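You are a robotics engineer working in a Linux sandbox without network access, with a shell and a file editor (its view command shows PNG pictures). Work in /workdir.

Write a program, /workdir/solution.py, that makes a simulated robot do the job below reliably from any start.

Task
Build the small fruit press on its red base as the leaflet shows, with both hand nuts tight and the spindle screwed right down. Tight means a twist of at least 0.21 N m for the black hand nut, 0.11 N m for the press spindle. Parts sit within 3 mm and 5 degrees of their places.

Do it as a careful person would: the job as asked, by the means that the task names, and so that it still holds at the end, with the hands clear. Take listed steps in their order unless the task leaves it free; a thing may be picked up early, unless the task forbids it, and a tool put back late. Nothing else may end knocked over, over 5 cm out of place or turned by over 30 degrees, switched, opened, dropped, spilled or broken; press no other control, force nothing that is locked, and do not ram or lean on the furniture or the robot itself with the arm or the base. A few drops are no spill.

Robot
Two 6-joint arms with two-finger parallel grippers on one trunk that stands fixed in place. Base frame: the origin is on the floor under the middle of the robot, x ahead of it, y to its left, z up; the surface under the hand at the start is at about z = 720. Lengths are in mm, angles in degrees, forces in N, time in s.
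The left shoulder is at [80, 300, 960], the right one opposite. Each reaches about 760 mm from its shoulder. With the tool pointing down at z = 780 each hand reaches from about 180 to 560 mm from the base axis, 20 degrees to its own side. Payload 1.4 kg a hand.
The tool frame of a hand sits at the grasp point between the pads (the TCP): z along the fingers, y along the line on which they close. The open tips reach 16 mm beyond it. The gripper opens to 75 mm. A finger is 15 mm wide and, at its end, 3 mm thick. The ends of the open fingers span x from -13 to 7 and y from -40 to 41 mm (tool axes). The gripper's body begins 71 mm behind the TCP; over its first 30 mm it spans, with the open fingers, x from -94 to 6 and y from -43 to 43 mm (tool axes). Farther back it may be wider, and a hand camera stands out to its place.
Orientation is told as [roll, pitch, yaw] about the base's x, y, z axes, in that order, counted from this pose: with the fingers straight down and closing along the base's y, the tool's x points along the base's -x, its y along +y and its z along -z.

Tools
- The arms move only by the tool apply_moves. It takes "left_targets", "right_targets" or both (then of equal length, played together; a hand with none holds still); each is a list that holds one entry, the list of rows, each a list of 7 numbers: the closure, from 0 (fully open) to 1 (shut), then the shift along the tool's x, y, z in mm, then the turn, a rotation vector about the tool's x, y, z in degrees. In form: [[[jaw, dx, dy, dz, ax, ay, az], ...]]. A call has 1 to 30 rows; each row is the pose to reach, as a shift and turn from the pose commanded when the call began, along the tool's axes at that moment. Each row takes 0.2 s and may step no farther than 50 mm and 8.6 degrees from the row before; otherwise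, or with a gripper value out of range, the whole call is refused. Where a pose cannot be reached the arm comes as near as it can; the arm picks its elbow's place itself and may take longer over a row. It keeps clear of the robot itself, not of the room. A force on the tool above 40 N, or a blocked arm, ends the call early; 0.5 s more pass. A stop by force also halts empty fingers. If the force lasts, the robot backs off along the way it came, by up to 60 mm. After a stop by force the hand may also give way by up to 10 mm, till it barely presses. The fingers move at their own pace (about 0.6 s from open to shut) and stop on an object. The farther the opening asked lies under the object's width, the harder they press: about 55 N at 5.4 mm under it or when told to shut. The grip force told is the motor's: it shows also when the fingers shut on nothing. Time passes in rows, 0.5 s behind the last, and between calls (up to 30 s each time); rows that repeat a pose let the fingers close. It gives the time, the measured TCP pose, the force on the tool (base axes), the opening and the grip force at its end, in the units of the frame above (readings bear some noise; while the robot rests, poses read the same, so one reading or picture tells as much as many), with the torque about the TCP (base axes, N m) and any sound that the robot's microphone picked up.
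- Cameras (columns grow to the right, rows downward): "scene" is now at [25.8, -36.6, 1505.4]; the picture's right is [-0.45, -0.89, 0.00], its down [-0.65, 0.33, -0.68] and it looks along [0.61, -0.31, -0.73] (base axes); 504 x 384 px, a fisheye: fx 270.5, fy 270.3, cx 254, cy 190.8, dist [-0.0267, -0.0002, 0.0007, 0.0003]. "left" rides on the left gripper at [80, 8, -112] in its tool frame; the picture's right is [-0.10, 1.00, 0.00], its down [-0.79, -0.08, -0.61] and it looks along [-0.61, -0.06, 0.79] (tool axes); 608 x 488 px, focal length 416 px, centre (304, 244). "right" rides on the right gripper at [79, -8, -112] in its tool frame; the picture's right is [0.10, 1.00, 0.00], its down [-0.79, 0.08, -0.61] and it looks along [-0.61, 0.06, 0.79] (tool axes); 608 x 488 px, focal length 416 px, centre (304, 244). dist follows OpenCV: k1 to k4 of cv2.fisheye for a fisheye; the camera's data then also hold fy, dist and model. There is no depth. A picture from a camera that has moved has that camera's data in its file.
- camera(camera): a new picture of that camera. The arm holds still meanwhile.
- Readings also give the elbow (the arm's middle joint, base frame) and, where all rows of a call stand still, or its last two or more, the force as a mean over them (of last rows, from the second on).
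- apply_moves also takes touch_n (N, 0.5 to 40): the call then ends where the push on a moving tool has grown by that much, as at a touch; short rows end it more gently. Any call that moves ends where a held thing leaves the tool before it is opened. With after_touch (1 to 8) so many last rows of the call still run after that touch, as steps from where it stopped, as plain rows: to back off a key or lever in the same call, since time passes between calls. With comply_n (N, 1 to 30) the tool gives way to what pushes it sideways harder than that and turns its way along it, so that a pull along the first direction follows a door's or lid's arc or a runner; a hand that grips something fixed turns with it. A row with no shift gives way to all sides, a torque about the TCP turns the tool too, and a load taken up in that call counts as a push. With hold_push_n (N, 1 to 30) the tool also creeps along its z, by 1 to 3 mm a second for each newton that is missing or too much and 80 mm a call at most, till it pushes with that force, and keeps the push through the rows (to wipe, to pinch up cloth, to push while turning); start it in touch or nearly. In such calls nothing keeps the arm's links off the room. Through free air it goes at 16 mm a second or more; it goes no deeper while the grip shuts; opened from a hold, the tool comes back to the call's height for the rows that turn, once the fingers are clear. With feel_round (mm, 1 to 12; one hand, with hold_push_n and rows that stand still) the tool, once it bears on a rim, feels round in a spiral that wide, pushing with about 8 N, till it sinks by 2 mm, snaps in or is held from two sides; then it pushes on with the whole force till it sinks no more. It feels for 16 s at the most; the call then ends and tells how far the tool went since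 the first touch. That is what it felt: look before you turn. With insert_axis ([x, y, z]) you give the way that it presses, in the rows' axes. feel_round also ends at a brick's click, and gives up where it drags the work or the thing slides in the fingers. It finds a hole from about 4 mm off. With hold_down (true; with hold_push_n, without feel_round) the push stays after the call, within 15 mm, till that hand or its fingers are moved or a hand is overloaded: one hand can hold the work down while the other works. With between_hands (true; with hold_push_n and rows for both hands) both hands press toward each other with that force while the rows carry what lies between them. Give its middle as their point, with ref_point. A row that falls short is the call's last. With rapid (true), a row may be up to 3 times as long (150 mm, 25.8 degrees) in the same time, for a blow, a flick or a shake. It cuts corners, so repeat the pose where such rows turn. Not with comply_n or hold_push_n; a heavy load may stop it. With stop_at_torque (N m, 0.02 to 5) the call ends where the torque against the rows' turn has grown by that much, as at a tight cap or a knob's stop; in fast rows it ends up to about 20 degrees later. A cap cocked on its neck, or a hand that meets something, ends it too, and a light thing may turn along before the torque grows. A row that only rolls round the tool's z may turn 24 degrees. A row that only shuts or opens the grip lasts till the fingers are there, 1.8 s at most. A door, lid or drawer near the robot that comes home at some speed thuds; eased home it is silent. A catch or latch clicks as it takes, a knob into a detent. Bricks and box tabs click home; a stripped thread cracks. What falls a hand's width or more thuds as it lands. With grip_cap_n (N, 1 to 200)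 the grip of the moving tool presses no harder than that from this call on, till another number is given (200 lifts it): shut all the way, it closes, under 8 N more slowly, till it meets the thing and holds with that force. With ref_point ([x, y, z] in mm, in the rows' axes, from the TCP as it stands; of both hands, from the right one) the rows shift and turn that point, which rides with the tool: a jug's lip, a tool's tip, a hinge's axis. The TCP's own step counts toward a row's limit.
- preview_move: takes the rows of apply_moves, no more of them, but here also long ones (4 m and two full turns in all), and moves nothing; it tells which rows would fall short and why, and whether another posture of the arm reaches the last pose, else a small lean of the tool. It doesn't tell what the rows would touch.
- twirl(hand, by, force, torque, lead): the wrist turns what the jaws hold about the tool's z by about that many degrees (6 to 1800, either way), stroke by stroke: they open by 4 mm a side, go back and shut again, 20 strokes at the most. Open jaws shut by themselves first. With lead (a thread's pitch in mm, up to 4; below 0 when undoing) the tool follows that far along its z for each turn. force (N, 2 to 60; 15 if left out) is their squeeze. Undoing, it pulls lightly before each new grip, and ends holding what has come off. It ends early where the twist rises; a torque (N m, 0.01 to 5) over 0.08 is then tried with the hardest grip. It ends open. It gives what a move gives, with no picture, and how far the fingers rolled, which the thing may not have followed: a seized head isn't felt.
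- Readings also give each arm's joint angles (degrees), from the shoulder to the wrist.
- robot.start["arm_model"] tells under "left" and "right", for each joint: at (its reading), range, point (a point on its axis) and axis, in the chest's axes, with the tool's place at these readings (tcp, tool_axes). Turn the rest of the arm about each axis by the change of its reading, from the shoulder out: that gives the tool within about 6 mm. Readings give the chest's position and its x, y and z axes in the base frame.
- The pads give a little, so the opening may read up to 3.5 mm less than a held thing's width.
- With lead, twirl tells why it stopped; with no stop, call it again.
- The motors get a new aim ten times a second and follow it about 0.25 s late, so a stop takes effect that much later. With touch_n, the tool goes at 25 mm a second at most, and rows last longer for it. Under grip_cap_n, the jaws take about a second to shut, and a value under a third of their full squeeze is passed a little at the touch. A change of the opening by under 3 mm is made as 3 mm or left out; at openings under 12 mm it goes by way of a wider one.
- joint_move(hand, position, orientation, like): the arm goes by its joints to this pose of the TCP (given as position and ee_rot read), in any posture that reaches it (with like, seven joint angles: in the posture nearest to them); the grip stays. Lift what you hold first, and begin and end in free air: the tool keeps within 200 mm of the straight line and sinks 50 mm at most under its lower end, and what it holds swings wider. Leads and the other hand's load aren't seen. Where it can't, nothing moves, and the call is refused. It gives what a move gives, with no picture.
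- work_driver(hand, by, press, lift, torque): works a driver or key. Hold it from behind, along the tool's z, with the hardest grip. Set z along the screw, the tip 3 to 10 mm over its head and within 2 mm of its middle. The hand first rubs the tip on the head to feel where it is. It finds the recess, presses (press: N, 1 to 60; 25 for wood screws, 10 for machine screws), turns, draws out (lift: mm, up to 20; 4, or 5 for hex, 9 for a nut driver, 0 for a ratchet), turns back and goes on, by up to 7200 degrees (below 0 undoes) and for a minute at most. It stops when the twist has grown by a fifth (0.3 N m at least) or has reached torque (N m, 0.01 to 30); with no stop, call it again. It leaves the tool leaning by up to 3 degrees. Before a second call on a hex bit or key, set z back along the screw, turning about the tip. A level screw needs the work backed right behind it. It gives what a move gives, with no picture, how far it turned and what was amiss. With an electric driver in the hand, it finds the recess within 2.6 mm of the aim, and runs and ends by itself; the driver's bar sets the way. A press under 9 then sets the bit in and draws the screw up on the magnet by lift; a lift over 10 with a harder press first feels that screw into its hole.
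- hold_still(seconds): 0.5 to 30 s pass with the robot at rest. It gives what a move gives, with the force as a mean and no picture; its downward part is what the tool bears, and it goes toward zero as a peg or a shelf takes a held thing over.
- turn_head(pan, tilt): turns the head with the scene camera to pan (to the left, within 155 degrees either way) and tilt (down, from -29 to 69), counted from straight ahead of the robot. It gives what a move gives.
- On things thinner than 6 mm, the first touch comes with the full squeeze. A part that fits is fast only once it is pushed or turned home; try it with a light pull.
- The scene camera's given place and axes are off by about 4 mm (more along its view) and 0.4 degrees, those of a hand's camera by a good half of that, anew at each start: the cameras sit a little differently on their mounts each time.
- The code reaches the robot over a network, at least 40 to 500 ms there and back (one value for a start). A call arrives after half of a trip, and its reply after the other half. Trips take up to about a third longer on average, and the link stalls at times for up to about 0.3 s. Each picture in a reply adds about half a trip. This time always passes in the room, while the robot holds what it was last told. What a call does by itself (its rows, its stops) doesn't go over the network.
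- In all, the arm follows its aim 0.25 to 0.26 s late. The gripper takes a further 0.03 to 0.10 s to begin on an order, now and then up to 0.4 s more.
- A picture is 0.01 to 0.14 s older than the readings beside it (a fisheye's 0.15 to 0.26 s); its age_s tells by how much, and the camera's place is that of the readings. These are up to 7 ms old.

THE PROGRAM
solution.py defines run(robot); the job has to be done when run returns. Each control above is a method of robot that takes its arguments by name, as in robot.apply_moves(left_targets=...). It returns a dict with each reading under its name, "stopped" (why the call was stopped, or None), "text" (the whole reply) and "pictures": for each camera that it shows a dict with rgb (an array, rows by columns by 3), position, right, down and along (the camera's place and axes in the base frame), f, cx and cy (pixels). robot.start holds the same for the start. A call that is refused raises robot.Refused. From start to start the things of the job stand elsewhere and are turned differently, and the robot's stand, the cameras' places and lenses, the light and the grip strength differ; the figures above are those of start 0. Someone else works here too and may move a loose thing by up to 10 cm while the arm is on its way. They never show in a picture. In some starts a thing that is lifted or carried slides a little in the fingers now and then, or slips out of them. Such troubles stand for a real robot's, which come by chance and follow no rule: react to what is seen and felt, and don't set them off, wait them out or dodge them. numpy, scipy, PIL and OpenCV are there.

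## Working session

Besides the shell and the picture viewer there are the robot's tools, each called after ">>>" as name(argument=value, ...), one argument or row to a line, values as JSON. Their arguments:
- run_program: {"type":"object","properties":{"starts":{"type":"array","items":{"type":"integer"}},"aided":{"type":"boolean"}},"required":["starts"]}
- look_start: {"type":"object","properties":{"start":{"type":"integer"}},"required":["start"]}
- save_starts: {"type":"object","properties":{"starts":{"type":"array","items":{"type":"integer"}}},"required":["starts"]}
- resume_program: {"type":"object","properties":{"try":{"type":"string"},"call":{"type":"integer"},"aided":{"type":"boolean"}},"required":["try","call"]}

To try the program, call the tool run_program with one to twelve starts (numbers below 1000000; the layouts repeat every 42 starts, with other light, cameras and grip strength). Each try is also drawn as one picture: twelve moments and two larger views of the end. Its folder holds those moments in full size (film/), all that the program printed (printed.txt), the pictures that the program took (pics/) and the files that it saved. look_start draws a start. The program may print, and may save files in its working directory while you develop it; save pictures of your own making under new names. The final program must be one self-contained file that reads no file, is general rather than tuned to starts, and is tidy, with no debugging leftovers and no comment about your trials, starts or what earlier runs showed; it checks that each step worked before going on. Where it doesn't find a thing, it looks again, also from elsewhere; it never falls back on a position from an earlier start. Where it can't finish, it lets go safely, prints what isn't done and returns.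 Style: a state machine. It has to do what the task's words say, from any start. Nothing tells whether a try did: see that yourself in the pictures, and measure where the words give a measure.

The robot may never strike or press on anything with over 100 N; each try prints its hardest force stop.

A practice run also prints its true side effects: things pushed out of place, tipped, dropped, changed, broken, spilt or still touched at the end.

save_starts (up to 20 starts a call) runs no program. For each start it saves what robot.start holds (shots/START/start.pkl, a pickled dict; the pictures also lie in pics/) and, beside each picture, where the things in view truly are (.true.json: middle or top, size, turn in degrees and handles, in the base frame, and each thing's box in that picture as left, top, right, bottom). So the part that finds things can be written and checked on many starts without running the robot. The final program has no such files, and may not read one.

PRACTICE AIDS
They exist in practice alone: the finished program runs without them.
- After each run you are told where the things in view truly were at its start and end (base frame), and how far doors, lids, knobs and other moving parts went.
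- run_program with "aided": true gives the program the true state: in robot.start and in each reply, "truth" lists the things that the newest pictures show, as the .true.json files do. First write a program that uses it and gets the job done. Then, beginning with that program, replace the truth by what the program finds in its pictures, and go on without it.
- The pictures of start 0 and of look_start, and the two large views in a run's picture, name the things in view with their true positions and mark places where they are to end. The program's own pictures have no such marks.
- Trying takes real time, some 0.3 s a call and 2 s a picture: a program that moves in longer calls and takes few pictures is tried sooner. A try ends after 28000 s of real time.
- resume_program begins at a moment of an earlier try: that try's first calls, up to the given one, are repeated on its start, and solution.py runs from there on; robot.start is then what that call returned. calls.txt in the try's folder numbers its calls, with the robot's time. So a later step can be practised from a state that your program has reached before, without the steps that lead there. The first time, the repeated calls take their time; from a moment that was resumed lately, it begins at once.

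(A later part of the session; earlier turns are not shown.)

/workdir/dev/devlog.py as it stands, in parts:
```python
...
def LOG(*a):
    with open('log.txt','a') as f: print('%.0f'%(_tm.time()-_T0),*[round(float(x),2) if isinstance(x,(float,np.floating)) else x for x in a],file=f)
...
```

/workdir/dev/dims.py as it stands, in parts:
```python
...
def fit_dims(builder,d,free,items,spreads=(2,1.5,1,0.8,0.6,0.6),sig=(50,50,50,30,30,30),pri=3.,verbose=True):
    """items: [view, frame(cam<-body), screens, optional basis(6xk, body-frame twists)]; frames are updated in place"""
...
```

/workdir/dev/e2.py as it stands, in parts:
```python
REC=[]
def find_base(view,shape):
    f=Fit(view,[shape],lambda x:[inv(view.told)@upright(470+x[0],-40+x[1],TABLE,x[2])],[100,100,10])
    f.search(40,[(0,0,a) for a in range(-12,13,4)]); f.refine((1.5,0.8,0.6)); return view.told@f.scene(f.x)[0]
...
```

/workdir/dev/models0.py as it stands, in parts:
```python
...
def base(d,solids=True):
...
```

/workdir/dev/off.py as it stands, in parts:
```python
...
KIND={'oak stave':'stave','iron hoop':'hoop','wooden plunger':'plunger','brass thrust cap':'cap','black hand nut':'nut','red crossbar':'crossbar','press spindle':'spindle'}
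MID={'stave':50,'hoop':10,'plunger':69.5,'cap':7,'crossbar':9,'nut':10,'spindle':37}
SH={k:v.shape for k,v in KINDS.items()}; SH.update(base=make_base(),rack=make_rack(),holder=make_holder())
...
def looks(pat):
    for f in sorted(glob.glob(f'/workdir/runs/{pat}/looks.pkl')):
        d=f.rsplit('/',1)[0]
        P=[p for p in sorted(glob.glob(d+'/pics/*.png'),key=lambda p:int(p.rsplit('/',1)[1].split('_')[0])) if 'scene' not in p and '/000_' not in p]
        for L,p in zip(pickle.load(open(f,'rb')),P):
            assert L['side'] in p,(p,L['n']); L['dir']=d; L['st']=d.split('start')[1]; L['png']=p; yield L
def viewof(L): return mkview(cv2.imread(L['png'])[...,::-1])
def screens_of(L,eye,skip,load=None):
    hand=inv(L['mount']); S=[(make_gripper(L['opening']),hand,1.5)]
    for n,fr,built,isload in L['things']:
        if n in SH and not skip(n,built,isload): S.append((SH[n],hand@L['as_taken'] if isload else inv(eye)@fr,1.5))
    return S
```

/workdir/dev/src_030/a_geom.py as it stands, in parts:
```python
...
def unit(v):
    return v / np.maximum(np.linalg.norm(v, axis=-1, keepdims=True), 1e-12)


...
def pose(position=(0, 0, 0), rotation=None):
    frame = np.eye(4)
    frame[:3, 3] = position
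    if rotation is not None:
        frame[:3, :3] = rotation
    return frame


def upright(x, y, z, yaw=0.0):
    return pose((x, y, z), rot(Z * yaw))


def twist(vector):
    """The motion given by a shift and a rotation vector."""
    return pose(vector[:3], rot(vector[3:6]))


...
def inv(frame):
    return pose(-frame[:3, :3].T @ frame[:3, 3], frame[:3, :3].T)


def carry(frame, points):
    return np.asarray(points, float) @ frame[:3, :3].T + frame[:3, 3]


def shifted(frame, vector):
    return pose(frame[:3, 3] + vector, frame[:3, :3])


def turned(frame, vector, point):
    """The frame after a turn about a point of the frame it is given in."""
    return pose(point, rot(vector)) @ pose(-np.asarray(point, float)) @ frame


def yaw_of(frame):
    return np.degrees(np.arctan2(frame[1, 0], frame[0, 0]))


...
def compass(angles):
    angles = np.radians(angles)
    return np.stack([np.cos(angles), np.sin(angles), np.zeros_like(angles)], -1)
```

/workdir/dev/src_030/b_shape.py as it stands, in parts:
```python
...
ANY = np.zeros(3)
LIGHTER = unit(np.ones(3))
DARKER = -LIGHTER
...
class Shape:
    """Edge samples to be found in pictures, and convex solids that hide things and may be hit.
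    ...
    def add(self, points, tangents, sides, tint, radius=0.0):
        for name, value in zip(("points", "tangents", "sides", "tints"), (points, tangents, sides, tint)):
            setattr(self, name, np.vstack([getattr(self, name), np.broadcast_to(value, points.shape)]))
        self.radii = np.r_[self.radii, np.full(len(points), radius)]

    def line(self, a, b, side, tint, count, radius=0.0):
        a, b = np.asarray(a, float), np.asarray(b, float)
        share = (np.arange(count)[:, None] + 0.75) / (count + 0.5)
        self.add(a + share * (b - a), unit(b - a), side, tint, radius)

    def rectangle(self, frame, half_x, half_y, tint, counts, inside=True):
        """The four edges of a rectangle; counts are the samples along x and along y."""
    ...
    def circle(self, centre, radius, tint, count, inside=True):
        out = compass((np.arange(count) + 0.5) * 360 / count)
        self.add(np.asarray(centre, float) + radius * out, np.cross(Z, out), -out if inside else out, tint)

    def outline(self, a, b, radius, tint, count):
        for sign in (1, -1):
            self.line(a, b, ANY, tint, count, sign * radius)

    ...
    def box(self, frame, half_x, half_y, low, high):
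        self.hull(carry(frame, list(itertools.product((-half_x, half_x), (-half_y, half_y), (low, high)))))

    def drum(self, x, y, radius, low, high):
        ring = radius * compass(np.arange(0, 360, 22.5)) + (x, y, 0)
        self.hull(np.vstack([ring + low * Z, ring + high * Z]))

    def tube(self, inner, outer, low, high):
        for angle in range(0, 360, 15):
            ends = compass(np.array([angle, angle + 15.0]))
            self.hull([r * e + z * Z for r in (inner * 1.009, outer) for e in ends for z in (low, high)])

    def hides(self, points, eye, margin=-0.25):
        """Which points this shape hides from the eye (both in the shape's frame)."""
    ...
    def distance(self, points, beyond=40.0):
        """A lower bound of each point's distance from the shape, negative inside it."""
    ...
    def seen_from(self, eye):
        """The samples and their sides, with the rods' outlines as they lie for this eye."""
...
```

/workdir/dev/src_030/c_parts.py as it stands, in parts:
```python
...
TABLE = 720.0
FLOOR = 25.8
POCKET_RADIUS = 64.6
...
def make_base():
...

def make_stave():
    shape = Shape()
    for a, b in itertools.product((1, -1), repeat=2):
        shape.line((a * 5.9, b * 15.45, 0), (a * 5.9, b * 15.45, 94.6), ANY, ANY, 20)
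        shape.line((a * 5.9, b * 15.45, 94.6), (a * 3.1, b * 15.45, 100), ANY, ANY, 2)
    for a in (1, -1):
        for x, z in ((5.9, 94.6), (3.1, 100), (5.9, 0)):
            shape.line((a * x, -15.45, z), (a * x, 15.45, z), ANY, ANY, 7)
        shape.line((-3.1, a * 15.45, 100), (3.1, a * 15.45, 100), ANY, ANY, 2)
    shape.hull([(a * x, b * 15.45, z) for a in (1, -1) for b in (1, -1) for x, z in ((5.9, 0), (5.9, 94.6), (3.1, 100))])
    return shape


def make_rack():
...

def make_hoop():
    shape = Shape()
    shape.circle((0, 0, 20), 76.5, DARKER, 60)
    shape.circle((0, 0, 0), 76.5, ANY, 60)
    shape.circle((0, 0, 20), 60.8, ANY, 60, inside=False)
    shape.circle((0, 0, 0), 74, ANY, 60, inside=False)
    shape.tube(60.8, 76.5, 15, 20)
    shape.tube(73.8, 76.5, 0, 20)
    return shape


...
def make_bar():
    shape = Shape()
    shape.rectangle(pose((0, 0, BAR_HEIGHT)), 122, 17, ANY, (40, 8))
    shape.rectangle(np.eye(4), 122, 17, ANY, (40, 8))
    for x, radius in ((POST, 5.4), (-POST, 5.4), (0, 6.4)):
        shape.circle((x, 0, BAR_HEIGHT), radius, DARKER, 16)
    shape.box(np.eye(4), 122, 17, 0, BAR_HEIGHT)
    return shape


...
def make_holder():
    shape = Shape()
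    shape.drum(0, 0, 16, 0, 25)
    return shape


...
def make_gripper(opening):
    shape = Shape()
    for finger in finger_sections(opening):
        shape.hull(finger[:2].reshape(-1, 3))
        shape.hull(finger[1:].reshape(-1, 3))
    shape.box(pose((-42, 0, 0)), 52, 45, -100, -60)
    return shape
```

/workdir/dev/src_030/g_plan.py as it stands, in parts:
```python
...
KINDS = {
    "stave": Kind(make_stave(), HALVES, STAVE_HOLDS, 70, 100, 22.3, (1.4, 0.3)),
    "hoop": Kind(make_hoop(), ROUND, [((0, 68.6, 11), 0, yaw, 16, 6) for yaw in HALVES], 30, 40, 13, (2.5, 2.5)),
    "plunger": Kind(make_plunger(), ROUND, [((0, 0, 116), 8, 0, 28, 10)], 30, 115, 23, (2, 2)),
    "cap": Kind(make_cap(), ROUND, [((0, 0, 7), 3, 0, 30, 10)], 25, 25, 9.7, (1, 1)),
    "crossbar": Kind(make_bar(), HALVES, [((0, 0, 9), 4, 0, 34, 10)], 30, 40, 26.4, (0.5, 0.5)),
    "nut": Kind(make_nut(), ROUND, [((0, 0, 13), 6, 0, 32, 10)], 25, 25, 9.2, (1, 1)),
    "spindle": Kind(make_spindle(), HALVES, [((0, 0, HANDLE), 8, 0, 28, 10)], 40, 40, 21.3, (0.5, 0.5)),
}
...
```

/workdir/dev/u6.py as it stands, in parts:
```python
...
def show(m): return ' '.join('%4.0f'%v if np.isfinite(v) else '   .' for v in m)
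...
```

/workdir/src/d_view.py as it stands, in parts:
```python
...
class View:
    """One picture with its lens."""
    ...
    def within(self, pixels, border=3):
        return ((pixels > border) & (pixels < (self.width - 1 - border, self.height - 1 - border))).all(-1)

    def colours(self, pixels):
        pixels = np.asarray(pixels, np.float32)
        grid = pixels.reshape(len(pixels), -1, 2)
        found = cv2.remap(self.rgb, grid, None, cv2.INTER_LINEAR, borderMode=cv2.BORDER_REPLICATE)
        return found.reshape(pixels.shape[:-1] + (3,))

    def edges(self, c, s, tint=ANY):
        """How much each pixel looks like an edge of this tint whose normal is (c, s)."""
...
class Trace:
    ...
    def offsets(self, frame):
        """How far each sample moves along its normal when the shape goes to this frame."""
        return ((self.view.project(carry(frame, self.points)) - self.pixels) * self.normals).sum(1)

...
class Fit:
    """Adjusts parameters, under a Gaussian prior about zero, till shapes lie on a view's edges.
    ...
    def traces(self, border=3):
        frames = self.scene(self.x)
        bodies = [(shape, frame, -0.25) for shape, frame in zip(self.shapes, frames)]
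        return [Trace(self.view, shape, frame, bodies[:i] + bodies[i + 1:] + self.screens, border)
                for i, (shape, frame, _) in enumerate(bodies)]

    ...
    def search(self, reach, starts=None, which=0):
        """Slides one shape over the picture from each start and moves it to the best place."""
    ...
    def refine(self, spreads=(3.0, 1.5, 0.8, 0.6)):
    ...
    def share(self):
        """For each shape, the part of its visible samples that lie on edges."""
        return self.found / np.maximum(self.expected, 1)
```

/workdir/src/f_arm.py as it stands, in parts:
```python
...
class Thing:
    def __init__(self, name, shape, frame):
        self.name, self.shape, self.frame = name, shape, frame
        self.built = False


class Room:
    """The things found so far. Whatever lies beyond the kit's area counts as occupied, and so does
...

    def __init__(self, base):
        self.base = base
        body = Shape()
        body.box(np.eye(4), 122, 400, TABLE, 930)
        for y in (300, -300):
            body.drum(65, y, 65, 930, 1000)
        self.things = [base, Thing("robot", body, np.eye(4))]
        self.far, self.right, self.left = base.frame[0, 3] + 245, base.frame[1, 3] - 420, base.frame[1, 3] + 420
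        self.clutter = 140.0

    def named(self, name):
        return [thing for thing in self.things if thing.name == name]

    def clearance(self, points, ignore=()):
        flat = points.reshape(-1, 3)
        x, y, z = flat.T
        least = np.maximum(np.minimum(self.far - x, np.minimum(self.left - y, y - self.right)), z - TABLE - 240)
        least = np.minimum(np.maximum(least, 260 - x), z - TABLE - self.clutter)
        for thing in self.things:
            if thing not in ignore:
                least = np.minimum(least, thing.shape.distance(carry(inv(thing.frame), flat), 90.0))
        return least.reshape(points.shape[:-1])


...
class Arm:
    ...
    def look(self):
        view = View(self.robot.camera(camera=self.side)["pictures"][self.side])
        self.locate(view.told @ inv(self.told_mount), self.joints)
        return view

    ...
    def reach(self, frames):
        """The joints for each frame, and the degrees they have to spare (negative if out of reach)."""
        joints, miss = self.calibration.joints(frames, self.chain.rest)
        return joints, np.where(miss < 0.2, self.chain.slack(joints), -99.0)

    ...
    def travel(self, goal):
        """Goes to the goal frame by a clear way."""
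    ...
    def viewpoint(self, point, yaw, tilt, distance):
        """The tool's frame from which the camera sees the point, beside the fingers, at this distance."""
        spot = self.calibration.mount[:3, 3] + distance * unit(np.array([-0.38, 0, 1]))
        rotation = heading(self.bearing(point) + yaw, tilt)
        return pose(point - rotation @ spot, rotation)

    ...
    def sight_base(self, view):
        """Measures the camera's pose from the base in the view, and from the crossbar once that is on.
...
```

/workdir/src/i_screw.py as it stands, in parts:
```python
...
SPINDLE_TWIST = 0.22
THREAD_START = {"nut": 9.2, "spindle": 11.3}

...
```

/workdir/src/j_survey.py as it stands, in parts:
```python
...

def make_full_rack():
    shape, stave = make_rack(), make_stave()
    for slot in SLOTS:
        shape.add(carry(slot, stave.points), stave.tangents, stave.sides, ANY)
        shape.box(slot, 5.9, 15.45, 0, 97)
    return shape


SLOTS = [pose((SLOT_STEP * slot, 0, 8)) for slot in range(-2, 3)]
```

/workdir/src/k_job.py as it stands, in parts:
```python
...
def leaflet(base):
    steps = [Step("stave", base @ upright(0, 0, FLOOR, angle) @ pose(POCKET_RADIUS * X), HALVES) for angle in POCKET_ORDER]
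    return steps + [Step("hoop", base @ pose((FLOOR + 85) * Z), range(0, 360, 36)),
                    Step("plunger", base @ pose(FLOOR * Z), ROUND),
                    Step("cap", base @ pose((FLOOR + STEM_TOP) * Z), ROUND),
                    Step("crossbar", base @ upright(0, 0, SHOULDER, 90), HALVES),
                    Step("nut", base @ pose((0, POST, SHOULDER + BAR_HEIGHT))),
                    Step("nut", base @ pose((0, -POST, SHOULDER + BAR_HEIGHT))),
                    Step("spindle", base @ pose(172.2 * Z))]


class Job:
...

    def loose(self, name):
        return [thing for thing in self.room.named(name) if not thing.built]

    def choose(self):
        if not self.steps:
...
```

```bash
cd /workdir/dev; cat > x3.py <<'E'
from off import *
src=open('dims.py').read().split('\n',1)[1]; exec(src)
D0=dict(r1=54.7,r2=57.3,r3=71.9,r4=74.4,zl=49,fl=25.8,rf=54.7,w1=15.75,w2=18.65,zs=46.9,ro=90,ri=85.5,zp=37,px=95,py=125,pz=18,post=106,rp=8.7,sh=175.7,rs=5,st=202.1)
B0=make_base()
def build(d,solids=True):
    g=G(d); shape=Shape()
    for angle in range(0,360,36):
        frame=upright(0,0,0,angle); out,along=frame[:3,0],frame[:3,1]
        for radius,way in ((g.r1,1),(g.r2,-1),(g.r3,1),(g.r4,-1)): shape.line(*carry(frame,[(radius,-15,g.zl),(radius,15,g.zl)]),way*out,LIGHTER,7)
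        shape.line(*carry(frame,[(g.rf,-15,g.fl),(g.rf,15,g.fl)]),Z,DARKER,5)
        for sign,(width,way) in itertools.product((1,-1),((g.w1,1),(g.w2,-1))): shape.line(*carry(frame,[(59,sign*width,g.zs),(70,sign*width,g.zs)]),sign*way*along,LIGHTER,3)
        if solids:
            for sign in (1,-1):
                shape.box(frame@pose((64,sign*(g.w1+g.w2)/2,0)),9,(g.w2-g.w1)/2,20,g.zs)
            for a,b in ((g.r1,g.r2),(g.r3,g.r4)): shape.box(frame@pose(((a+b)/2,0,0)),(b-a)/2,15.6,20,g.zl)
    shape.circle((0,0,g.zp),g.ro,ANY,72); shape.circle((0,0,g.zp),g.ri,LIGHTER,72,inside=False); shape.rectangle(pose((0,0,g.pz)),g.px,g.py,ANY,(16,20))
    if solids: shape.tube(g.ri,g.ro,18,g.zp); shape.box(np.eye(4),g.px,g.py,0,g.pz)
    for y in (g.post,-g.post):
        shape.outline((0,y,28),(0,y,172),g.rp,DARKER,22); shape.circle((0,y,g.sh),g.rp,DARKER,12); shape.outline((0,y,178),(0,y,198),g.rs,ANY,5); shape.circle((0,y,g.st),g.rs,ANY,8)
        if solids: shape.drum(0,y,g.rp,18,g.sh); shape.drum(0,y,g.rs,g.sh,g.st)
    return shape
items=[]; k=0; sizes={}
for L in looks('030*'):
    for t in L['truth']:
        if t['name'] in KIND and t['tilt']<1: sizes[t['name']]=t['size']
    if L['load'] or len(L['things'])<10 or sum(t[2] for t in L['things'])>2: continue
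    eye=L['tool']@L['mount']; W=L['things'][0][1]; S=screens_of(L,eye,lambda n,b,l:n=='base'); v=viewof(L)
    f=Fit(v,[B0],lambda x:[inv(eye@twist(x))@W],[2,2,2,.4,.4,.4],S).refine()
    if f.found[0]>150 and f.share[0]>0.8: items.append([v,f.scene(f.x)[0],S])
print(len(items),sizes); items=items[::2]
s=105/106; d={k:v*s for k,v in D0.items()}
for it in items: it[1][:3,3]*=s
d=fit_dims(build,d,[k for k in d if k not in('post','sh')],items,spreads=(1.2,0.8,0.6,0.6))
E
time python3 x3.py
```

```text
164 {'brass thrust cap': [30.0, 30.0, 14.0], 'oak stave': [12.0, 31.0, 100.0], 'iron hoop': [153.0, 153.0, 20.0], 'wooden plunger': [104.0, 104.0, 139.0], 'red crossbar': [244.0, 34.0, 18.0], 'black hand nut': [32.0, 32.0, 20.0], 'press spindle': [28.0, 72.0, 74.0]}
{'r1': 54.32, 'r2': 56.48, 'r3': 71.57, 'r4': 73.62, 'zl': 49.17, 'fl': 25.03, 'rf': 54.66, 'w1': 15.68, 'w2': 18.36, 'zs': 47.0, 'ro': 89.0, 'ri': 84.68, 'zp': 37.16, 'px': 94.55, 'py': 124.07, 'pz': 18.15, 'rp': 8.67, 'rs': 4.95, 'st': 200.44} share 0.9 rms 0.34
real	0m17.246s
user	0m16.973s
sys	0m0.364s
```

```bash
cd /workdir; python3 - <<'E'
def sub(f,a,b):
    s=open(f).read(); assert s.count(a)==1,(f,a,s.count(a)); open(f,'w').write(s.replace(a,b))
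def cut(f,a,b,new):
    s=open(f).read(); i=s.index(a); j=s.index(b,i) if b else len(s); open(f,'w').write(s[:i]+new+s[j:])
cut('src/c_parts.py','FLOOR = 25.8','def make_stave','''FLOOR = 26.0
POCKET_RADIUS = 64.0
POST = 105.0
SHOULDER = 175.0
STEM_TOP = 129.3
BAR_HEIGHT = 18.0
HANDLE = 63.0
SLOT_STEP = 43.0
SLOTS = [pose((SLOT_STEP * slot, 0, 8)) for slot in range(-2, 3)]


def make_base():
    shape = Shape()
    for angle in range(0, 360, 36):
        frame = upright(0, 0, 0, angle)
        out, along = frame[:3, 0], frame[:3, 1]
        for radius, way in ((54.3, 1), (56.5, -1), (71.55, 1), (73.6, -1)):
            shape.line(*carry(frame, [(radius, -15, 49.2), (radius, 15, 49.2)]), way * out, LIGHTER, 7)
        shape.line(*carry(frame, [(54.65, -15, 25.05), (54.65, 15, 25.05)]), Z, DARKER, 5)
        for sign, (width, way) in itertools.product((1, -1), ((15.7, 1), (18.35, -1))):
            ends = carry(frame, [(59, sign * width, 47), (70, sign * width, 47)])
            shape.line(*ends, sign * way * along, LIGHTER, 3)
        for sign in (1, -1):
            shape.box(frame @ pose((POCKET_RADIUS, sign * 17.0, 0)), 9, 1.33, 20, 47)
            shape.box(frame @ pose((POCKET_RADIUS + sign * 8.6, 0, 0)), 1.05, 15.6, 20, 49.2)
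    shape.circle((0, 0, 37.15), 89, ANY, 72)
    shape.circle((0, 0, 37.15), 84.7, LIGHTER, 72, inside=False)
    shape.tube(84.7, 89, 18, 37.15)
    shape.rectangle(pose((0, 0, 18.15)), 94.55, 124.05, ANY, (16, 20))
    shape.box(np.eye(4), 94.55, 124.05, 0, 18.15)
    for y in (POST, -POST):
        shape.outline((0, y, 28), (0, y, 172), 8.67, DARKER, 22)
        shape.circle((0, y, 174.05), 8.67, DARKER, 12)
        shape.outline((0, y, 178), (0, y, 198), 4.95, ANY, 5)
        shape.circle((0, y, 200.45), 4.95, ANY, 8)
        shape.drum(0, y, 8.67, 18, 174.05)
        shape.drum(0, y, 4.95, 174.05, 200.45)
    return shape


''')
sub('src/c_parts.py','def make_hoop','''def make_full_rack():
    shape, stave = make_rack(), make_stave()
    for slot in SLOTS:
        shape.add(carry(slot, stave.points), stave.tangents, stave.sides, ANY)
        shape.box(slot, 5.9, 15.45, 0, 97)
    return shape


def make_hoop''')
sub('src/k_job.py','(FLOOR + 85)','(FLOOR + 82.7)'); sub('src/k_job.py','172.2','170.3')
sub('src/g_plan.py','30, 40, 13, (2.5, 2.5)','30, 40, 17, (2.5, 2.5)'); sub('src/g_plan.py','25, 25, 9.2,','25, 25, 8.3,'); sub('src/g_plan.py','40, 40, 21.3,','40, 40, 22.7,')
sub('src/g_plan.py','30, 40, 26.4, (0.5, 0.5)','30, 40, 25.6, (0.9, 0.9)')
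sub('src/i_screw.py','{"nut": 9.2, "spindle": 11.3}','{"nut": 8.3, "spindle": 11.5}')
E
cd dev; cat > x4.py <<'E'
from off import *
exec(open('dims.py').read().split('\n',1)[1])
def build(d,solids=True):
    g=G(d); s=Shape(); s.rectangle(pose((0,0,18)),g.l,g.w,ANY,(40,8)); s.rectangle(pose((0,0,g.z0)),122,g.w,ANY,(40,8))
    for sg in (1,-1):
        a=np.radians(np.arange(0,360,15.)+7); out=np.c_[np.cos(a),np.sin(a),0*a]; s.add(out*(g.rx,g.ry,0)+(sg*g.p,0,18),np.cross(Z,out),-out,DARKER)
    s.circle((0,0,18),g.rc,DARKER,24)
    if solids: s.box(np.eye(4),122,g.w,0,18)
    return s
items=[]
for L in looks('030*'):
    t=[t for t in L['things'] if t[0]=='crossbar']
    if L['load'] or not t or t[0][2]: continue
    eye=L['tool']@L['mount']; S=screens_of(L,eye,lambda n,b,l:n=='crossbar'); v=viewof(L)
    f=Fit(v,[SH['crossbar']],lambda x:[inv(eye)@t[0][1]@twist(x)],[3,3,2,.5,.5,1],S); 
    if len(f.traces()[0].points)<120: continue
    f.search(8); f.refine()
    if f.share[0]>0.85: items.append([v,f.scene(f.x)[0],S])
print(len(items))
fit_dims(build,dict(l=122,w=17,z0=0,rx=5.6,ry=5.6,p=105,rc=6.4),['w','z0','rx','ry','p','rc'],items[:80],spreads=(2,1.2,.8,.6,.6))
E
python3 x4.py
```

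```text
76
{'w': 16.81, 'z0': 0.88, 'rx': 5.5, 'ry': 5.43, 'p': 105.13, 'rc': 6.45} share 0.99 rms 0.19
```

```bash
cd /workdir; python3 - <<'E'
def sub(f,a,b):
    s=open(f).read(); assert s.count(a)==1,(f,a,s.count(a)); open(f,'w').write(s.replace(a,b))
sub('src/c_parts.py','''BAR_HEIGHT)), 122, 17, ANY, (40, 8))
    shape.rectangle(np.eye(4), 122, 17, ANY, (40, 8))''','''BAR_HEIGHT)), 122, 16.85, ANY, (40, 8))
    shape.rectangle(pose(0.8 * Z), 122, 16.85, ANY, (40, 8))''')
sub('src/c_parts.py','((POST, 5.4), (-POST, 5.4), (0, 6.4))','((POST, 5.45), (-POST, 5.45), (0, 6.45))')
sub('src/f_arm.py','''    def clearance(self, points, ignore=()):''','''    def add(self, name, shape, frame):
        """Takes in a thing that was found, and widens the kit's area so that it lies within."""
        self.things.append(Thing(name, shape, frame))
        x, y, _ = frame[:3, 3]
        self.far, self.right, self.left = max(self.far, x + 60), min(self.right, y - 70), max(self.left, y + 70)

    def clearance(self, points, ignore=()):''')
E
cat > src/j_survey.py <<'E'
# ---------------------------------------------------------------- finding the parts on the table

CELL = 2.5
BOARD = 6.0
LOOKOUT = np.array([-5500.0, 0, 8300])
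WAYS = np.vstack([compass(np.arange(0, 180, 22.5)), unit(compass(np.arange(0, 360, 45.0)) + Z), Z])
SURVEY_SPOTS = {"left": ((-130, 110), (70, 180), (-90, 300), (100, 290)),
                "right": ((-130, -90), (70, -150), (-80, -310), (90, -310))}


def dark(r, g, b):
    return g < 0.7


def red(r, g, b):
    return r > 1.6 * g


def yellow(r, g, b):
    return (b < 0.6 * g) & (g > 0.45) & (r < 2 * g)


def wooden(r, g, b):
    return (g > 0.55) & (r < 1.8 * g)


def standing(heights, yaws=(0,)):
    return [upright(0, 0, height, yaw) for height in heights for yaw in yaws]


APPEARANCE = {"crossbar": (red, standing([0], range(0, 180, 2))),
              "hoop": (dark, standing([0])),
              "plunger": (wooden, standing([0])),
              "nut": (dark, standing([0, BOARD])),
              "spindle": (dark, standing([BOARD], range(0, 180, 12))),
              "cap": (yellow, standing([0, BOARD])),
              "stave": (wooden, standing([0], range(0, 180, 10)))}


def find_base(view):
    """The base's frame from a view of the head's camera, or None."""
    back = inv(view.told)
    fit = Fit(view, [make_base()], lambda x: [back @ upright(470 + x[0], x[1], TABLE, x[2])], [150, 150, 15])
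    fit.search(30, [(x, y, yaw) for x in (-70, 70) for y in (-140, 0, 140) for yaw in range(-15, 16, 5)])
    fit.refine((1.5, 0.8, 0.6))
    LOG('find_base', fit.x, fit.found, fit.share)
    return view.told @ fit.scene(fit.x)[0] if fit.found[0] > 150 and fit.share[0] > 0.5 else None


class Shot:
    """A hand camera's view from a known place, with what hides parts of it."""

    def __init__(self, view, eye, screens):
        self.view, self.eye, self.hand = view, eye, screens[0]
        pixels = np.stack(np.meshgrid(np.arange(view.width), np.arange(view.height)), -1)
        self.rays = ((pixels - view.centre) / view.focal).astype(np.float32)
        coarse = self.rays[2::4, 2::4]
        far = 900 * np.c_[coarse.reshape(-1, 2), np.ones(coarse.size // 2)]
        hidden = np.any([shape.hides(carry(inv(at), far), inv(at)[:3, 3], 2.5) for shape, at, _ in screens], 0)
        self.free = cv2.resize(1 - hidden.reshape(coarse.shape[:2]).astype(np.float32), (view.width, view.height))
        self.level = np.median(view.rgb[self.free > 0.5][:, 1])
        self.maps = {}

    def evidence(self, cue):
        """How much each pixel shows a paint, or lies near an edge that runs in one of the WAYS."""
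        if cue not in self.maps:
            if callable(cue):
                found = cue(*np.moveaxis(self.view.rgb / self.level, 2, 0)).astype(np.float32)
            else:
                x, y, z = (WAYS[cue] @ self.eye[:3, :3]).astype(np.float32)
                run = unit(np.stack([x, y]) - self.rays * z)
                found = self.view.edges(run[..., 1:], -run[..., :1])
            self.maps[cue] = cv2.GaussianBlur(cv2.dilate(found, np.ones((3, 3))), (0, 0), 1.2) * self.free
        return self.maps[cue]

    def rectify(self, picture, corner, size):
        """The picture as it falls on a level grid with its first cell at this corner."""
        (fx, fy), (cx, cy), back = self.view.focal, self.view.centre, inv(self.eye)
        mapping = [[fx, 0, cx], [0, fy, cy], [0, 0, 1]] @ np.c_[CELL * back[:3, 1], CELL * back[:3, 0], carry(back, corner)]
        return cv2.warpPerspective(picture, mapping, size[::-1], flags=cv2.INTER_LINEAR | cv2.WARP_INVERSE_MAP)


def shoot(arm, spot, yaw):
    """Looks at a spot on the table from well above, if it can with the hand turned by about yaw."""
    choices = np.array(list(itertools.product(range(-60, 61, 15), range(0, 30, 5), (330, 370, 410))))
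    frames = np.array([arm.viewpoint(spot, *choice) for choice in choices])
    joints, slack = arm.reach(frames)
    merit = 3 * np.minimum(slack, 8) + np.minimum(arm.clearance(joints), 35) - np.abs(choices - (yaw, 5, 390)) @ (0.1, 0.2, 0.04)
    arm.travel(frames[merit.argmax()])
    view = arm.look()
    arm.sight_base(view)
    SHOT(arm)
    return Shot(view, arm.eye, arm.screens([thing for thing in arm.room.things if not thing.built]))


def nudged(frame, x):
    return shifted(turned(frame, x[3] * Z, frame[:3, 3]), x[:3])


def overlap(shape, frame, thing):
    return (thing.shape.distance(carry(inv(thing.frame) @ frame, shape.points[::2])) < -2).mean() > 0.08


class Match:
    """A shape's frame, and how many of its visible samples lay on edges."""

    def __init__(self, frame, found, expected):
        self.frame = frame
        self.merit = found - 1.5 * (expected - found)
        self.good = found > 0.64 * (expected + 12)


class Survey:
    """Seeks shapes over a grid of places on the table, in several shots at once."""

    SIZE, RIM = (216, 352), 60

    def __init__(self, room, shots):
        self.room, self.shots = room, shots
        self.corner = room.base.frame[:3, 3] + (-265, -520, 0)
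        self.layers = {}

    def layer(self, level, cue):
        """For each cell at this level, how well the shots agree on the cue."""
        if (level, cue) not in self.layers:
            grid = self.corner + CELL * np.array([-self.RIM, -self.RIM, level]), tuple(np.add(self.SIZE, 2 * self.RIM))
            total = sum(shot.rectify(shot.evidence(cue), *grid) for shot in self.shots)
            self.layers[level, cue] = total / (0.3 + sum(shot.rectify(shot.free, *grid) for shot in self.shots))
        return self.layers[level, cue]

    def support(self, points, cues):
        """For each cell, the mean evidence for the cues at these points about it."""
        total = np.zeros(self.SIZE, np.float32)
        for (i, j, level), cue in zip(np.round(points / CELL).astype(int) + (self.RIM, self.RIM, 0), cues):
            total += self.layer(level, cue)[i:i + self.SIZE[0], j:j + self.SIZE[1]]
        return total / len(points)

    def scores(self, shape, paint, rest):
        eye = carry(inv(rest), LOOKOUT)
        points, sides = shape.seen_from(eye)
        seen = ~shape.hides(points, eye)
        ways = np.abs(shape.tangents[seen] @ rest[:3, :3].T @ WAYS.T).argmax(1)
        inner = carry(rest, (points + 2 * sides)[seen][::3])
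        return self.support(carry(rest, points[seen]), ways) * (0.3 + self.support(inner, itertools.repeat(paint)))

    def candidates(self, shape, paint, rests, count):
        """The likeliest frames of the shape, leaving out the places of the things that are known."""
        best, choice = np.zeros(self.SIZE), np.zeros(self.SIZE, int)
        for index, rest in enumerate(rests):
            scores = self.scores(shape, paint, rest)
            choice[scores > best] = index
            best = np.maximum(best, scores)
        self.layers.clear()
        peaks = sorted(np.argwhere(best == cv2.dilate(best, np.ones((9, 9)))), key=lambda at: -best[tuple(at)])
        frames = (pose(self.corner + CELL * np.array([i, j, 0])) @ rests[choice[i, j]] for i, j in peaks)
        return list(itertools.islice((frame for frame in frames if self.vacant(shape, frame)), count))

    def vacant(self, shape, frame):
        return not any(overlap(shape, frame, thing) for thing in self.room.things)

    def examine(self, shape, paint, frame, others=()):
        """Fits the shape in each shot, near this frame."""
        found, expected, painted, moves = 0, 0, 0, np.zeros(4)
        for shot in self.shots:
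            back = inv(shot.eye)
            screens = [shot.hand] + [(thing.shape, back @ thing.frame, 1.5) for thing in (*self.room.things, *others)]
            fit = Fit(shot.view, [shape], lambda x: [back @ nudged(frame, x)], [2.5, 2.5, 1.5, 1.5], screens)
            trace = fit.traces()[0]
            if len(trace.points) >= 10:
                fit.refine((2.5, 1.2, 0.7))
                found, expected, moves = found + fit.found[0], expected + fit.expected[0], moves + fit.found[0] * fit.x
                inner = trace.pixels + (2.5 + trace.offsets(fit.scene(fit.x)[0]))[:, None] * trace.normals
                painted += fit.expected[0] * paint(*(shot.view.colours(inner) / shot.level).T).mean()
        LOG('   exam', frame[:3, 3], yaw_of(frame), found, expected, found / (expected + 12), painted / max(expected, 1))
        return Match(nudged(frame, moves / max(found, 1)), found * (painted > 0.55 * expected), expected)

    def find_racks(self, former):
        """Finds the two racks, and the staves that stand in them."""
        full, rack, stave = make_full_rack(), make_rack(), KINDS["stave"].shape
        rated = []
        for frame in former + self.candidates(full, wooden, standing([0], range(-90, 90, 3)), 7):
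            frame = self.examine(full, wooden, frame).frame
            frame[2, 3] = TABLE
            parts = [Thing("rack", rack, frame)] + [Thing("stave", stave, frame @ slot) for slot in SLOTS]
            matches = [self.examine(part.shape, wooden, part.frame, set(parts) - {part}) for part in parts]
            present = [0] + [index for index in range(1, 6) if matches[index].good]
            rated.append((sum(matches[index].merit for index in present), [parts[index] for index in present]))
            LOG('  rack', frame[:3, 3], rated[-1][0], present)
        for merit, parts in sorted(rated, key=lambda pair: -pair[0]):
            if len(self.room.named("rack")) < 2 and merit > 0 and self.vacant(full, parts[0].frame):
                for part in parts:
                    self.room.add(part.name, part.shape, part.frame)

    def find(self, name, count):
        shape, (paint, rests) = KINDS[name].shape, APPEARANCE[name]
        LOG('  find', name)
        matches = [self.examine(shape, paint, frame) for frame in self.candidates(shape, paint, rests, count + 4)]
        for match in sorted(matches, key=lambda match: -match.merit):
            if count and match.good and self.vacant(shape, match.frame):
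                self.room.add(name, shape, match.frame)
                count -= 1

    def take_stock(self, wanted):
        """Replaces the room's loose things by those that the shots show. Tells which wanted parts are missing."""
        room = self.room
        racks, holders = room.named("rack"), room.named("holder")
        room.things[:] = [thing for thing in room.things if thing.built]
        if "stave" in wanted:
            self.find_racks([rack.frame for rack in racks])
        else:
            room.things += racks
        missing = []
        for name in APPEARANCE:
            if wanted.count(name) > len(room.loose(name)):
                self.find(name, wanted.count(name) - len(room.loose(name)))
            missing += [name] * (wanted.count(name) - len(room.loose(name)))
        room.things += [Thing("holder", make_holder(), spindle.frame) for spindle in room.loose("spindle")] or holders
        return missing


E
python3 - <<'E'
def sub(f,a,b):
    s=open(f).read(); assert s.count(a)==1,(f,a,s.count(a)); open(f,'w').write(s.replace(a,b))
F='/workdir/src/f_arm.py'
sub(F,'''    def __init__(self, name, shape, frame):
        self.name, self.shape, self.frame = name, shape, frame
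        self.built = False
''','''    def __init__(self, name, shape, frame, built=False):
        self.name, self.shape, self.frame, self.built = name, shape, frame, built
''')
sub(F,'''    def __init__(self, base):
        self.base = base
''','''    def __init__(self, base):
        self.base = Thing("base", make_base(), base, True)
''')
sub(F,'''[base, Thing("robot", body, np.eye(4))]
        self.far, self.right, self.left = base.frame[0, 3] + 245, base.frame[1, 3] - 420, base.frame[1, 3] + 420''','''[self.base, Thing("robot", body, np.eye(4), True)]
        self.far, self.right, self.left = base[0, 3] + 245, base[1, 3] - 420, base[1, 3] + 420''')
sub(F,'''    def add(self, name, shape, frame):''','''    def loose(self, name):
        return [thing for thing in self.named(name) if not thing.built]

    def add(self, name, shape, frame):''')
E
cd dev; cat > x2.py <<'E'
from off import *
import time,core
WANT=['stave']*10+['hoop','plunger','cap','crossbar','nut','nut','spindle']
def load(st,tag='start'):
    S=[s for s in pickle.load(open(f'/workdir/runs/{st}/shots.pkl','rb')) if s['tag']==tag and s['side']!='scene']
    room=Room(upright(475,-59,720)); shots=[]; T=[]
    for s in S:
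        sc=[(make_gripper(s['opening']),inv(s['mount']),1.5)]+[(t.shape,inv(s['eye'])@t.frame,1.5) for t in room.things]
        shots.append(Shot(View(s['pic']),s['eye'],sc)); T+=s['truth']
    return room,shots,T
if __name__=='__main__':
  if 'v' in sys.argv: core.LOG=lambda *a: print(*[round(float(x),2) if isinstance(x,float) else x for x in a])
  for st in sys.argv[1].split(','):
    t0=time.time(); room,shots,T=load('030_start'+st); m=Survey(room,shots).take_stock(WANT); E=[]
    for t in room.things:
        if t.name in MID:
            TT=[q['centre']-carry(t.frame,MID[t.name]*Z) for q in T if KIND.get(q['name'])==t.name]; E.append(int(min(np.linalg.norm(TT,axis=1))) if TT else -1)
    S=pickle.load(open(f'/workdir/runs/030_start{st}/shots.pkl','rb'))[0]; t1=time.time(); B=find_base(View(S['pic']))
    print(st,int(t1-t0),m,E,None if B is None else (B[:3,3],round(yaw_of(B),1)),int(time.time()-t1),flush=True)
E
python3 x2.py 5,6,7,8,9,10,11,12,13,14,15;  python3 x2.py 14 v | grep -v "^   exam.* [0-9]\{3\} [0-9]\{3,4\} " | tail -n 42
```

```text
5 13 ['stave'] [1, 2, 2, 2, 1, 2, 2, 2, 2, 2, 3, 2, 1, 2, -1, 2] (array([468.54, -53.81, 720.  ]), np.float64(-0.0)) 0
6 12 ['stave'] [1, 1, 1, 1, 1, 1, 1, 1, 1, 2, 3, 3, 2, 1, -1, 2] (array([472.63, -53.99, 720.  ]), np.float64(-0.5)) 0
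7 11 ['stave'] [2, 2, 1, 2, 1, 2, 1, 1, 1, 2, 3, 2, 2, 2, -1, 2] (array([471.83, -53.99, 720.  ]), np.float64(0.1)) 0
8 11 [] [2, 2, 2, 2, 2, 1, 1, 1, 1, 2, 4, 3, 1, 2, -1, 2, 10] (array([477.01, -54.11, 720.  ]), np.float64(-0.2)) 0
9 10 [] [2, 2, 2, 2, 2, 2, 1, 2, 2, 2, 4, 3, 1, 1, -1, 2, 10] (array([470.13, -59.61, 720.  ]), np.float64(0.3)) 0
10 10 ['stave'] [2, 1, 1, 1, 1, 1, 1, 1, 1, 2, 3, 3, 1, 2, -1, 2] (array([474.83, -62.32, 720.  ]), np.float64(-0.1)) 0
11 11 ['spindle', 'stave'] [1, 1, 1, 1, 1, 1, 1, 1, 2, 4, 4, 1, 1, 2, 28] (array([481.97, -59.11, 720.  ]), np.float64(0.2)) 0
12 10 ['stave'] [1, 1, 1, 1, 1, 1, 1, 1, 1, 2, 3, 2, 2, 2, -1, 2] (array([469.71, -54.02, 720.  ]), np.float64(0.3)) 0
13 10 ['stave', 'stave'] [2, 2, 1, 1, 1, 2, 0, 1, 3, 3, 3, 2, 2, -1, 2] (array([479.6 , -60.12, 720.  ]), np.float64(0.3)) 0
14 11 ['spindle', 'stave'] [1, 1, 2, 1, 1, 1, 1, 1, 0, 2, 4, 3, 1, 1, 1] (array([479.98, -55.43, 720.  ]), np.float64(0.4)) 0
15 13 ['spindle', 'stave'] [1, 1, 1, 1, 1, 0, 0, 1, 1, 2, 3, 2, 1, 1, 2] (array([485.82, -59.92, 720.  ]), np.float64(-0.4)) 0
   exam [ 450.03 -248.12  728.  ] -0.7 89 91 0.86 0.41
   exam [ 579.02 -249.69  728.  ] -0.7 91 101 0.81 0.57
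   exam [ 622.02 -250.21  728.  ] -0.7 47 52 0.73 0.63
  rack [ 536.02 -249.17  720.  ] 308.0 [0, 2, 4, 5]
   exam [ 504.81 -261.16  720.  ] -47.6 11 89 0.11 0.84
   exam [ 475.82 -229.41  728.  ] -47.6 53 89 0.52 0.55
   exam [ 504.81 -261.16  728.  ] -47.6 61 95 0.57 0.52
   exam [ 533.81 -292.92  728.  ] -47.6 48 113 0.38 0.8
   exam [ 562.8  -324.67  728.  ] -47.6 17 80 0.18 1.0
  rack [ 504.81 -261.16  720.  ] -106.0 [0]
   exam [530.01 115.68 720.  ] -7.5 57 109 0.47 0.88
   exam [530.01 115.68 728.  ] -7.5 77 82 0.82 0.65
   exam [572.64 110.07 728.  ] -7.5 16 68 0.2 1.0
   exam [615.27 104.45 728.  ] -7.5 3 35 0.06 1.0
  rack [530.01 115.68 720.  ] 338.0 [0, 1, 2, 3]
  find crossbar
   exam [597.5 228.5 720. ] 82.0 65 237 0.26 0.22
   exam [542.5 213.5 720. ] 90.0 93 253 0.35 0.22
  find hoop
   exam [ 482.5 -289.   720. ] 0.0 96 334 0.28 0.51
   exam [500. 171. 720.] 0.0 47 197 0.22 0.17
   exam [ 600.  -306.5  720. ] 0.0 99 292 0.33 0.42
  find plunger
  find nut
   exam [ 517.5 -239.   720. ] 0.0 94 172 0.51 0.57
   exam [ 545.  -261.5  726. ] 0.0 85 159 0.5 0.7
   exam [ 580.  -261.5  720. ] 0.0 65 116 0.51 0.64
   exam [ 577.5 -239.   726. ] 0.0 76 130 0.54 0.82
  find spindle
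   exam [ 590.  -251.5  726. ] 24.0 87 163 0.5 0.87
   exam [ 565. -244.  726.] 156.0 76 137 0.51 0.91
   exam [492.5 123.5 726. ] 36.0 15 30 0.36 0.83
   exam [535.  118.5 726. ] 24.0 14 28 0.35 1.0
  find cap
   exam [ 517.5 -239.   726. ] 0.0 87 145 0.55 0.42
   exam [667.5 226.  726. ] 0.0 42 59 0.59 0.78
   exam [ 527.5 -261.5  720. ] 0.0 79 148 0.49 0.61
   exam [ 640.  -261.5  720. ] 0.0 68 104 0.59 0.63
  find stave
   exam [ 587.5 -261.5  720. ] 0.0 99 151 0.61 0.5
find_base [  9.98 -55.43   0.35] [496] [0.66]
14 13 ['spindle', 'stave'] [1, 1, 2, 1, 1, 1, 1, 1, 0, 2, 4, 3, 1, 1, 1] (array([479.98, -55.43, 720.  ]), np.float64(0.4)) 0
```

```bash
cd /workdir; sed -i 's/return (g > 0.55) \& (r < 1.8 \* g)/return (g > 0.3) \& (r < 2.4 * g) \& (r > 1.25 * b)/' src/j_survey.py; cd dev; python3 x2.py 5,6,7,8,9,10,11,12,13,14,15 v > /tmp/o.txt; grep -v "^ " /tmp/o.txt | cut -c1-100; grep "  rack" /tmp/o.txt | sed -E 's/ +/ /g' | head -14
```

```text
find_base [ -1.46 -53.81  -0.01] [501] [0.67]
5 13 ['stave'] [1, 2, 2, 2, 1, 2, 2, 2, 2, 2, 3, 2, 1, 2, -1, 2] (array([468.54, -53.81, 720.  ]), n
find_base [  2.63 -53.99  -0.53] [525] [0.7]
6 12 ['stave'] [1, 1, 1, 1, 1, 1, 1, 1, 1, 2, 3, 3, 2, 1, -1, 2] (array([472.63, -53.99, 720.  ]), n
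find_base [  1.83 -53.99   0.08] [508] [0.68]
7 12 [] [2, 2, 1, 2, 1, 3, 3, 2, 3, 2, 2, 3, 3, 2, 2, -1, 2] (array([471.83, -53.99, 720.  ]), np.fl
find_base [  7.01 -54.11  -0.24] [491] [0.66]
8 11 [] [2, 2, 2, 2, 2, 1, 1, 1, 1, 2, 4, 3, 1, 2, -1, 2, 11] (array([477.01, -54.11, 720.  ]), np.f
find_base [  0.13 -59.61   0.29] [499] [0.67]
9 12 [] [2, 2, 2, 2, 2, 2, 1, 2, 2, 2, 4, 3, 1, 1, -1, 2, 9] (array([470.13, -59.61, 720.  ]), np.fl
find_base [  4.83 -62.32  -0.08] [548] [0.73]
10 10 [] [2, 1, 1, 1, 1, 2, 3, 2, 2, 2, 2, 3, 3, 1, 2, -1, 2] (array([474.83, -62.32, 720.  ]), np.f
find_base [ 11.97 -59.11   0.16] [472] [0.63]
11 11 ['spindle', 'stave'] [2, 2, 3, 2, 2, 1, 1, 1, 1, 2, 4, 4, 1, 1, 2] (array([481.97, -59.11, 720
find_base [ -0.29 -54.02   0.29] [500] [0.67]
12 11 ['plunger', 'stave'] [1, 1, 1, 1, 1, 1, 1, 1, 1, 2, 3, 2, 2, -1, 2] (array([469.71, -54.02, 72
find_base [  9.6  -60.12   0.26] [485] [0.65]
13 11 ['stave'] [2, 2, 1, 1, 1, 2, 2, 1, 1, 3, 3, 3, 2, 2, -1, 2] (array([479.6 , -60.12, 720.  ]), 
find_base [  9.98 -55.43   0.35] [496] [0.66]
14 12 ['spindle'] [1, 1, 2, 1, 1, 1, 1, 1, 0, 2, 4, 3, 1, 1, 1, 10] (array([479.98, -55.43, 720.  ])
find_base [ 15.82 -59.92  -0.41] [512] [0.69]
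15 11 ['spindle'] [1, 1, 1, 1, 1, 2, 2, 2, 2, 2, 2, 3, 3, 1, 1, 2] (array([485.82, -59.92, 720.  ]),
 rack [453. 116.76 720. ] 755.0 [0, 1, 2, 3, 4, 5]
 rack [409.76 114.6 720. ] 652.0 [0, 2, 3, 4, 5]
 rack [496.45 119.08 720. ] 524.0 [0, 1, 2, 3, 4]
 rack [455.64 85.66 720. ] -94.0 [0]
 rack [497.78 88.12 720. ] -52.0 [0]
 rack [485.25 87.16 720. ] -63.0 [0]
 rack [ 490.98 -230.22 720. ] 430.0 [0, 1, 2, 3, 4, 5]
 rack [496.19 119.09 720. ] 615.0 [0, 1, 2, 3, 4, 5]
 rack [453.83 120.25 720. ] 477.5 [0, 2, 3, 4, 5]
 rack [411.09 121.32 720. ] 365.0 [0, 3, 4, 5]
 rack [540.42 118.88 720. ] 384.0 [0, 1, 2, 3, 4]
 rack [485.29 150. 720. ] -112.5 [0]
 rack [455.02 90.42 720. ] -69.0 [0]
 rack [ 496.96 -211.51 720. ] -84.0 [0]
```

```bash
cd /workdir/dev; python3 x2.py 5,8,12 v > /tmp/o.txt; grep -B6 -E "  rack \[ *4[0-9.]+ +-2[2-5]" /tmp/o.txt | sed -E 's/ +/ /g' | head -36; grep -A3 "find plunger" /tmp/o.txt
```

```text
 exam [ 490.98 -230.22 720. ] 3.64 88 122 0.66 1.0
 exam [ 405.15 -235.69 728. ] 3.64 107 112 0.86 0.97
 exam [ 448.06 -232.96 728. ] 3.64 96 109 0.79 1.0
 exam [ 490.98 -230.22 728. ] 3.64 117 129 0.83 0.99
 exam [ 533.89 -227.49 728. ] 3.64 98 109 0.81 1.0
 exam [ 576.8 -224.76 728. ] 3.64 62 79 0.68 1.0
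 rack [ 490.98 -230.22 720. ] 430.0 [0, 1, 2, 3, 4, 5]
--
 exam [ 484.32 -231. 720. ] 2.88 91 123 0.67 1.0
 exam [ 398.43 -235.32 728. ] 2.88 137 141 0.9 0.97
 exam [ 441.37 -233.16 728. ] 2.88 98 101 0.87 0.99
 exam [ 484.32 -231. 728. ] 2.88 118 126 0.86 0.98
 exam [ 527.26 -228.84 728. ] 2.88 96 107 0.81 0.97
 exam [ 570.21 -226.68 728. ] 2.88 88 101 0.78 0.86
 rack [ 484.32 -231. 720. ] 521.5 [0, 1, 2, 3, 4, 5]
--
 exam [ 441.24 -232.79 720. ] 2.89 76 124 0.56 0.99
 exam [ 355.35 -237.13 728. ] 2.89 57 176 0.3 0.94
 exam [ 398.3 -234.96 728. ] 2.89 131 134 0.9 0.97
 exam [ 441.24 -232.79 728. ] 2.89 98 101 0.87 0.99
 exam [ 484.19 -230.62 728. ] 2.89 117 126 0.85 0.98
 exam [ 527.14 -228.45 728. ] 2.89 95 107 0.8 0.97
 rack [ 441.24 -232.79 720. ] 404.5 [0, 2, 3, 4, 5]
--
 exam [ 489.92 -243.2 720. ] -29.11 20 88 0.2 0.98
 exam [ 414.79 -201.36 728. ] -29.11 126 243 0.49 0.81
 exam [ 452.35 -222.28 728. ] -29.11 47 101 0.42 1.0
 exam [ 489.92 -243.2 728. ] -29.11 70 114 0.56 0.98
 exam [ 527.49 -264.13 728. ] -29.11 69 146 0.44 1.0
 exam [ 565.05 -285.05 728. ] -29.11 28 99 0.25 0.92
 rack [ 489.92 -243.2 720. ] -82.0 [0]
  find plunger
   exam [392.5 183.5 720. ] 0.0 115 330 0.34 0.96
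   exam [ 502.5 -234.   720. ] 0.0 144 319 0.44 0.98
   exam [ 590. -359.  720.] 0.0 160 205 0.74 1.0
--
  find plunger
   exam [ 597.5 -366.5  720. ] 0.0 188 239 0.75 1.0
   exam [ 497.5 -234.   720. ] 0.0 137 314 0.42 0.96
   exam [422.5 206.  720. ] 0.0 118 355 0.32 0.94
--
  find plunger
   exam [ 502.5 -274.   720. ] 0.0 164 344 0.46 0.99
   exam [ 512.5 -236.5  720. ] 0.0 154 330 0.45 0.98
   exam [ 487.5 -279.   720. ] 0.0 129 343 0.36 0.99
```

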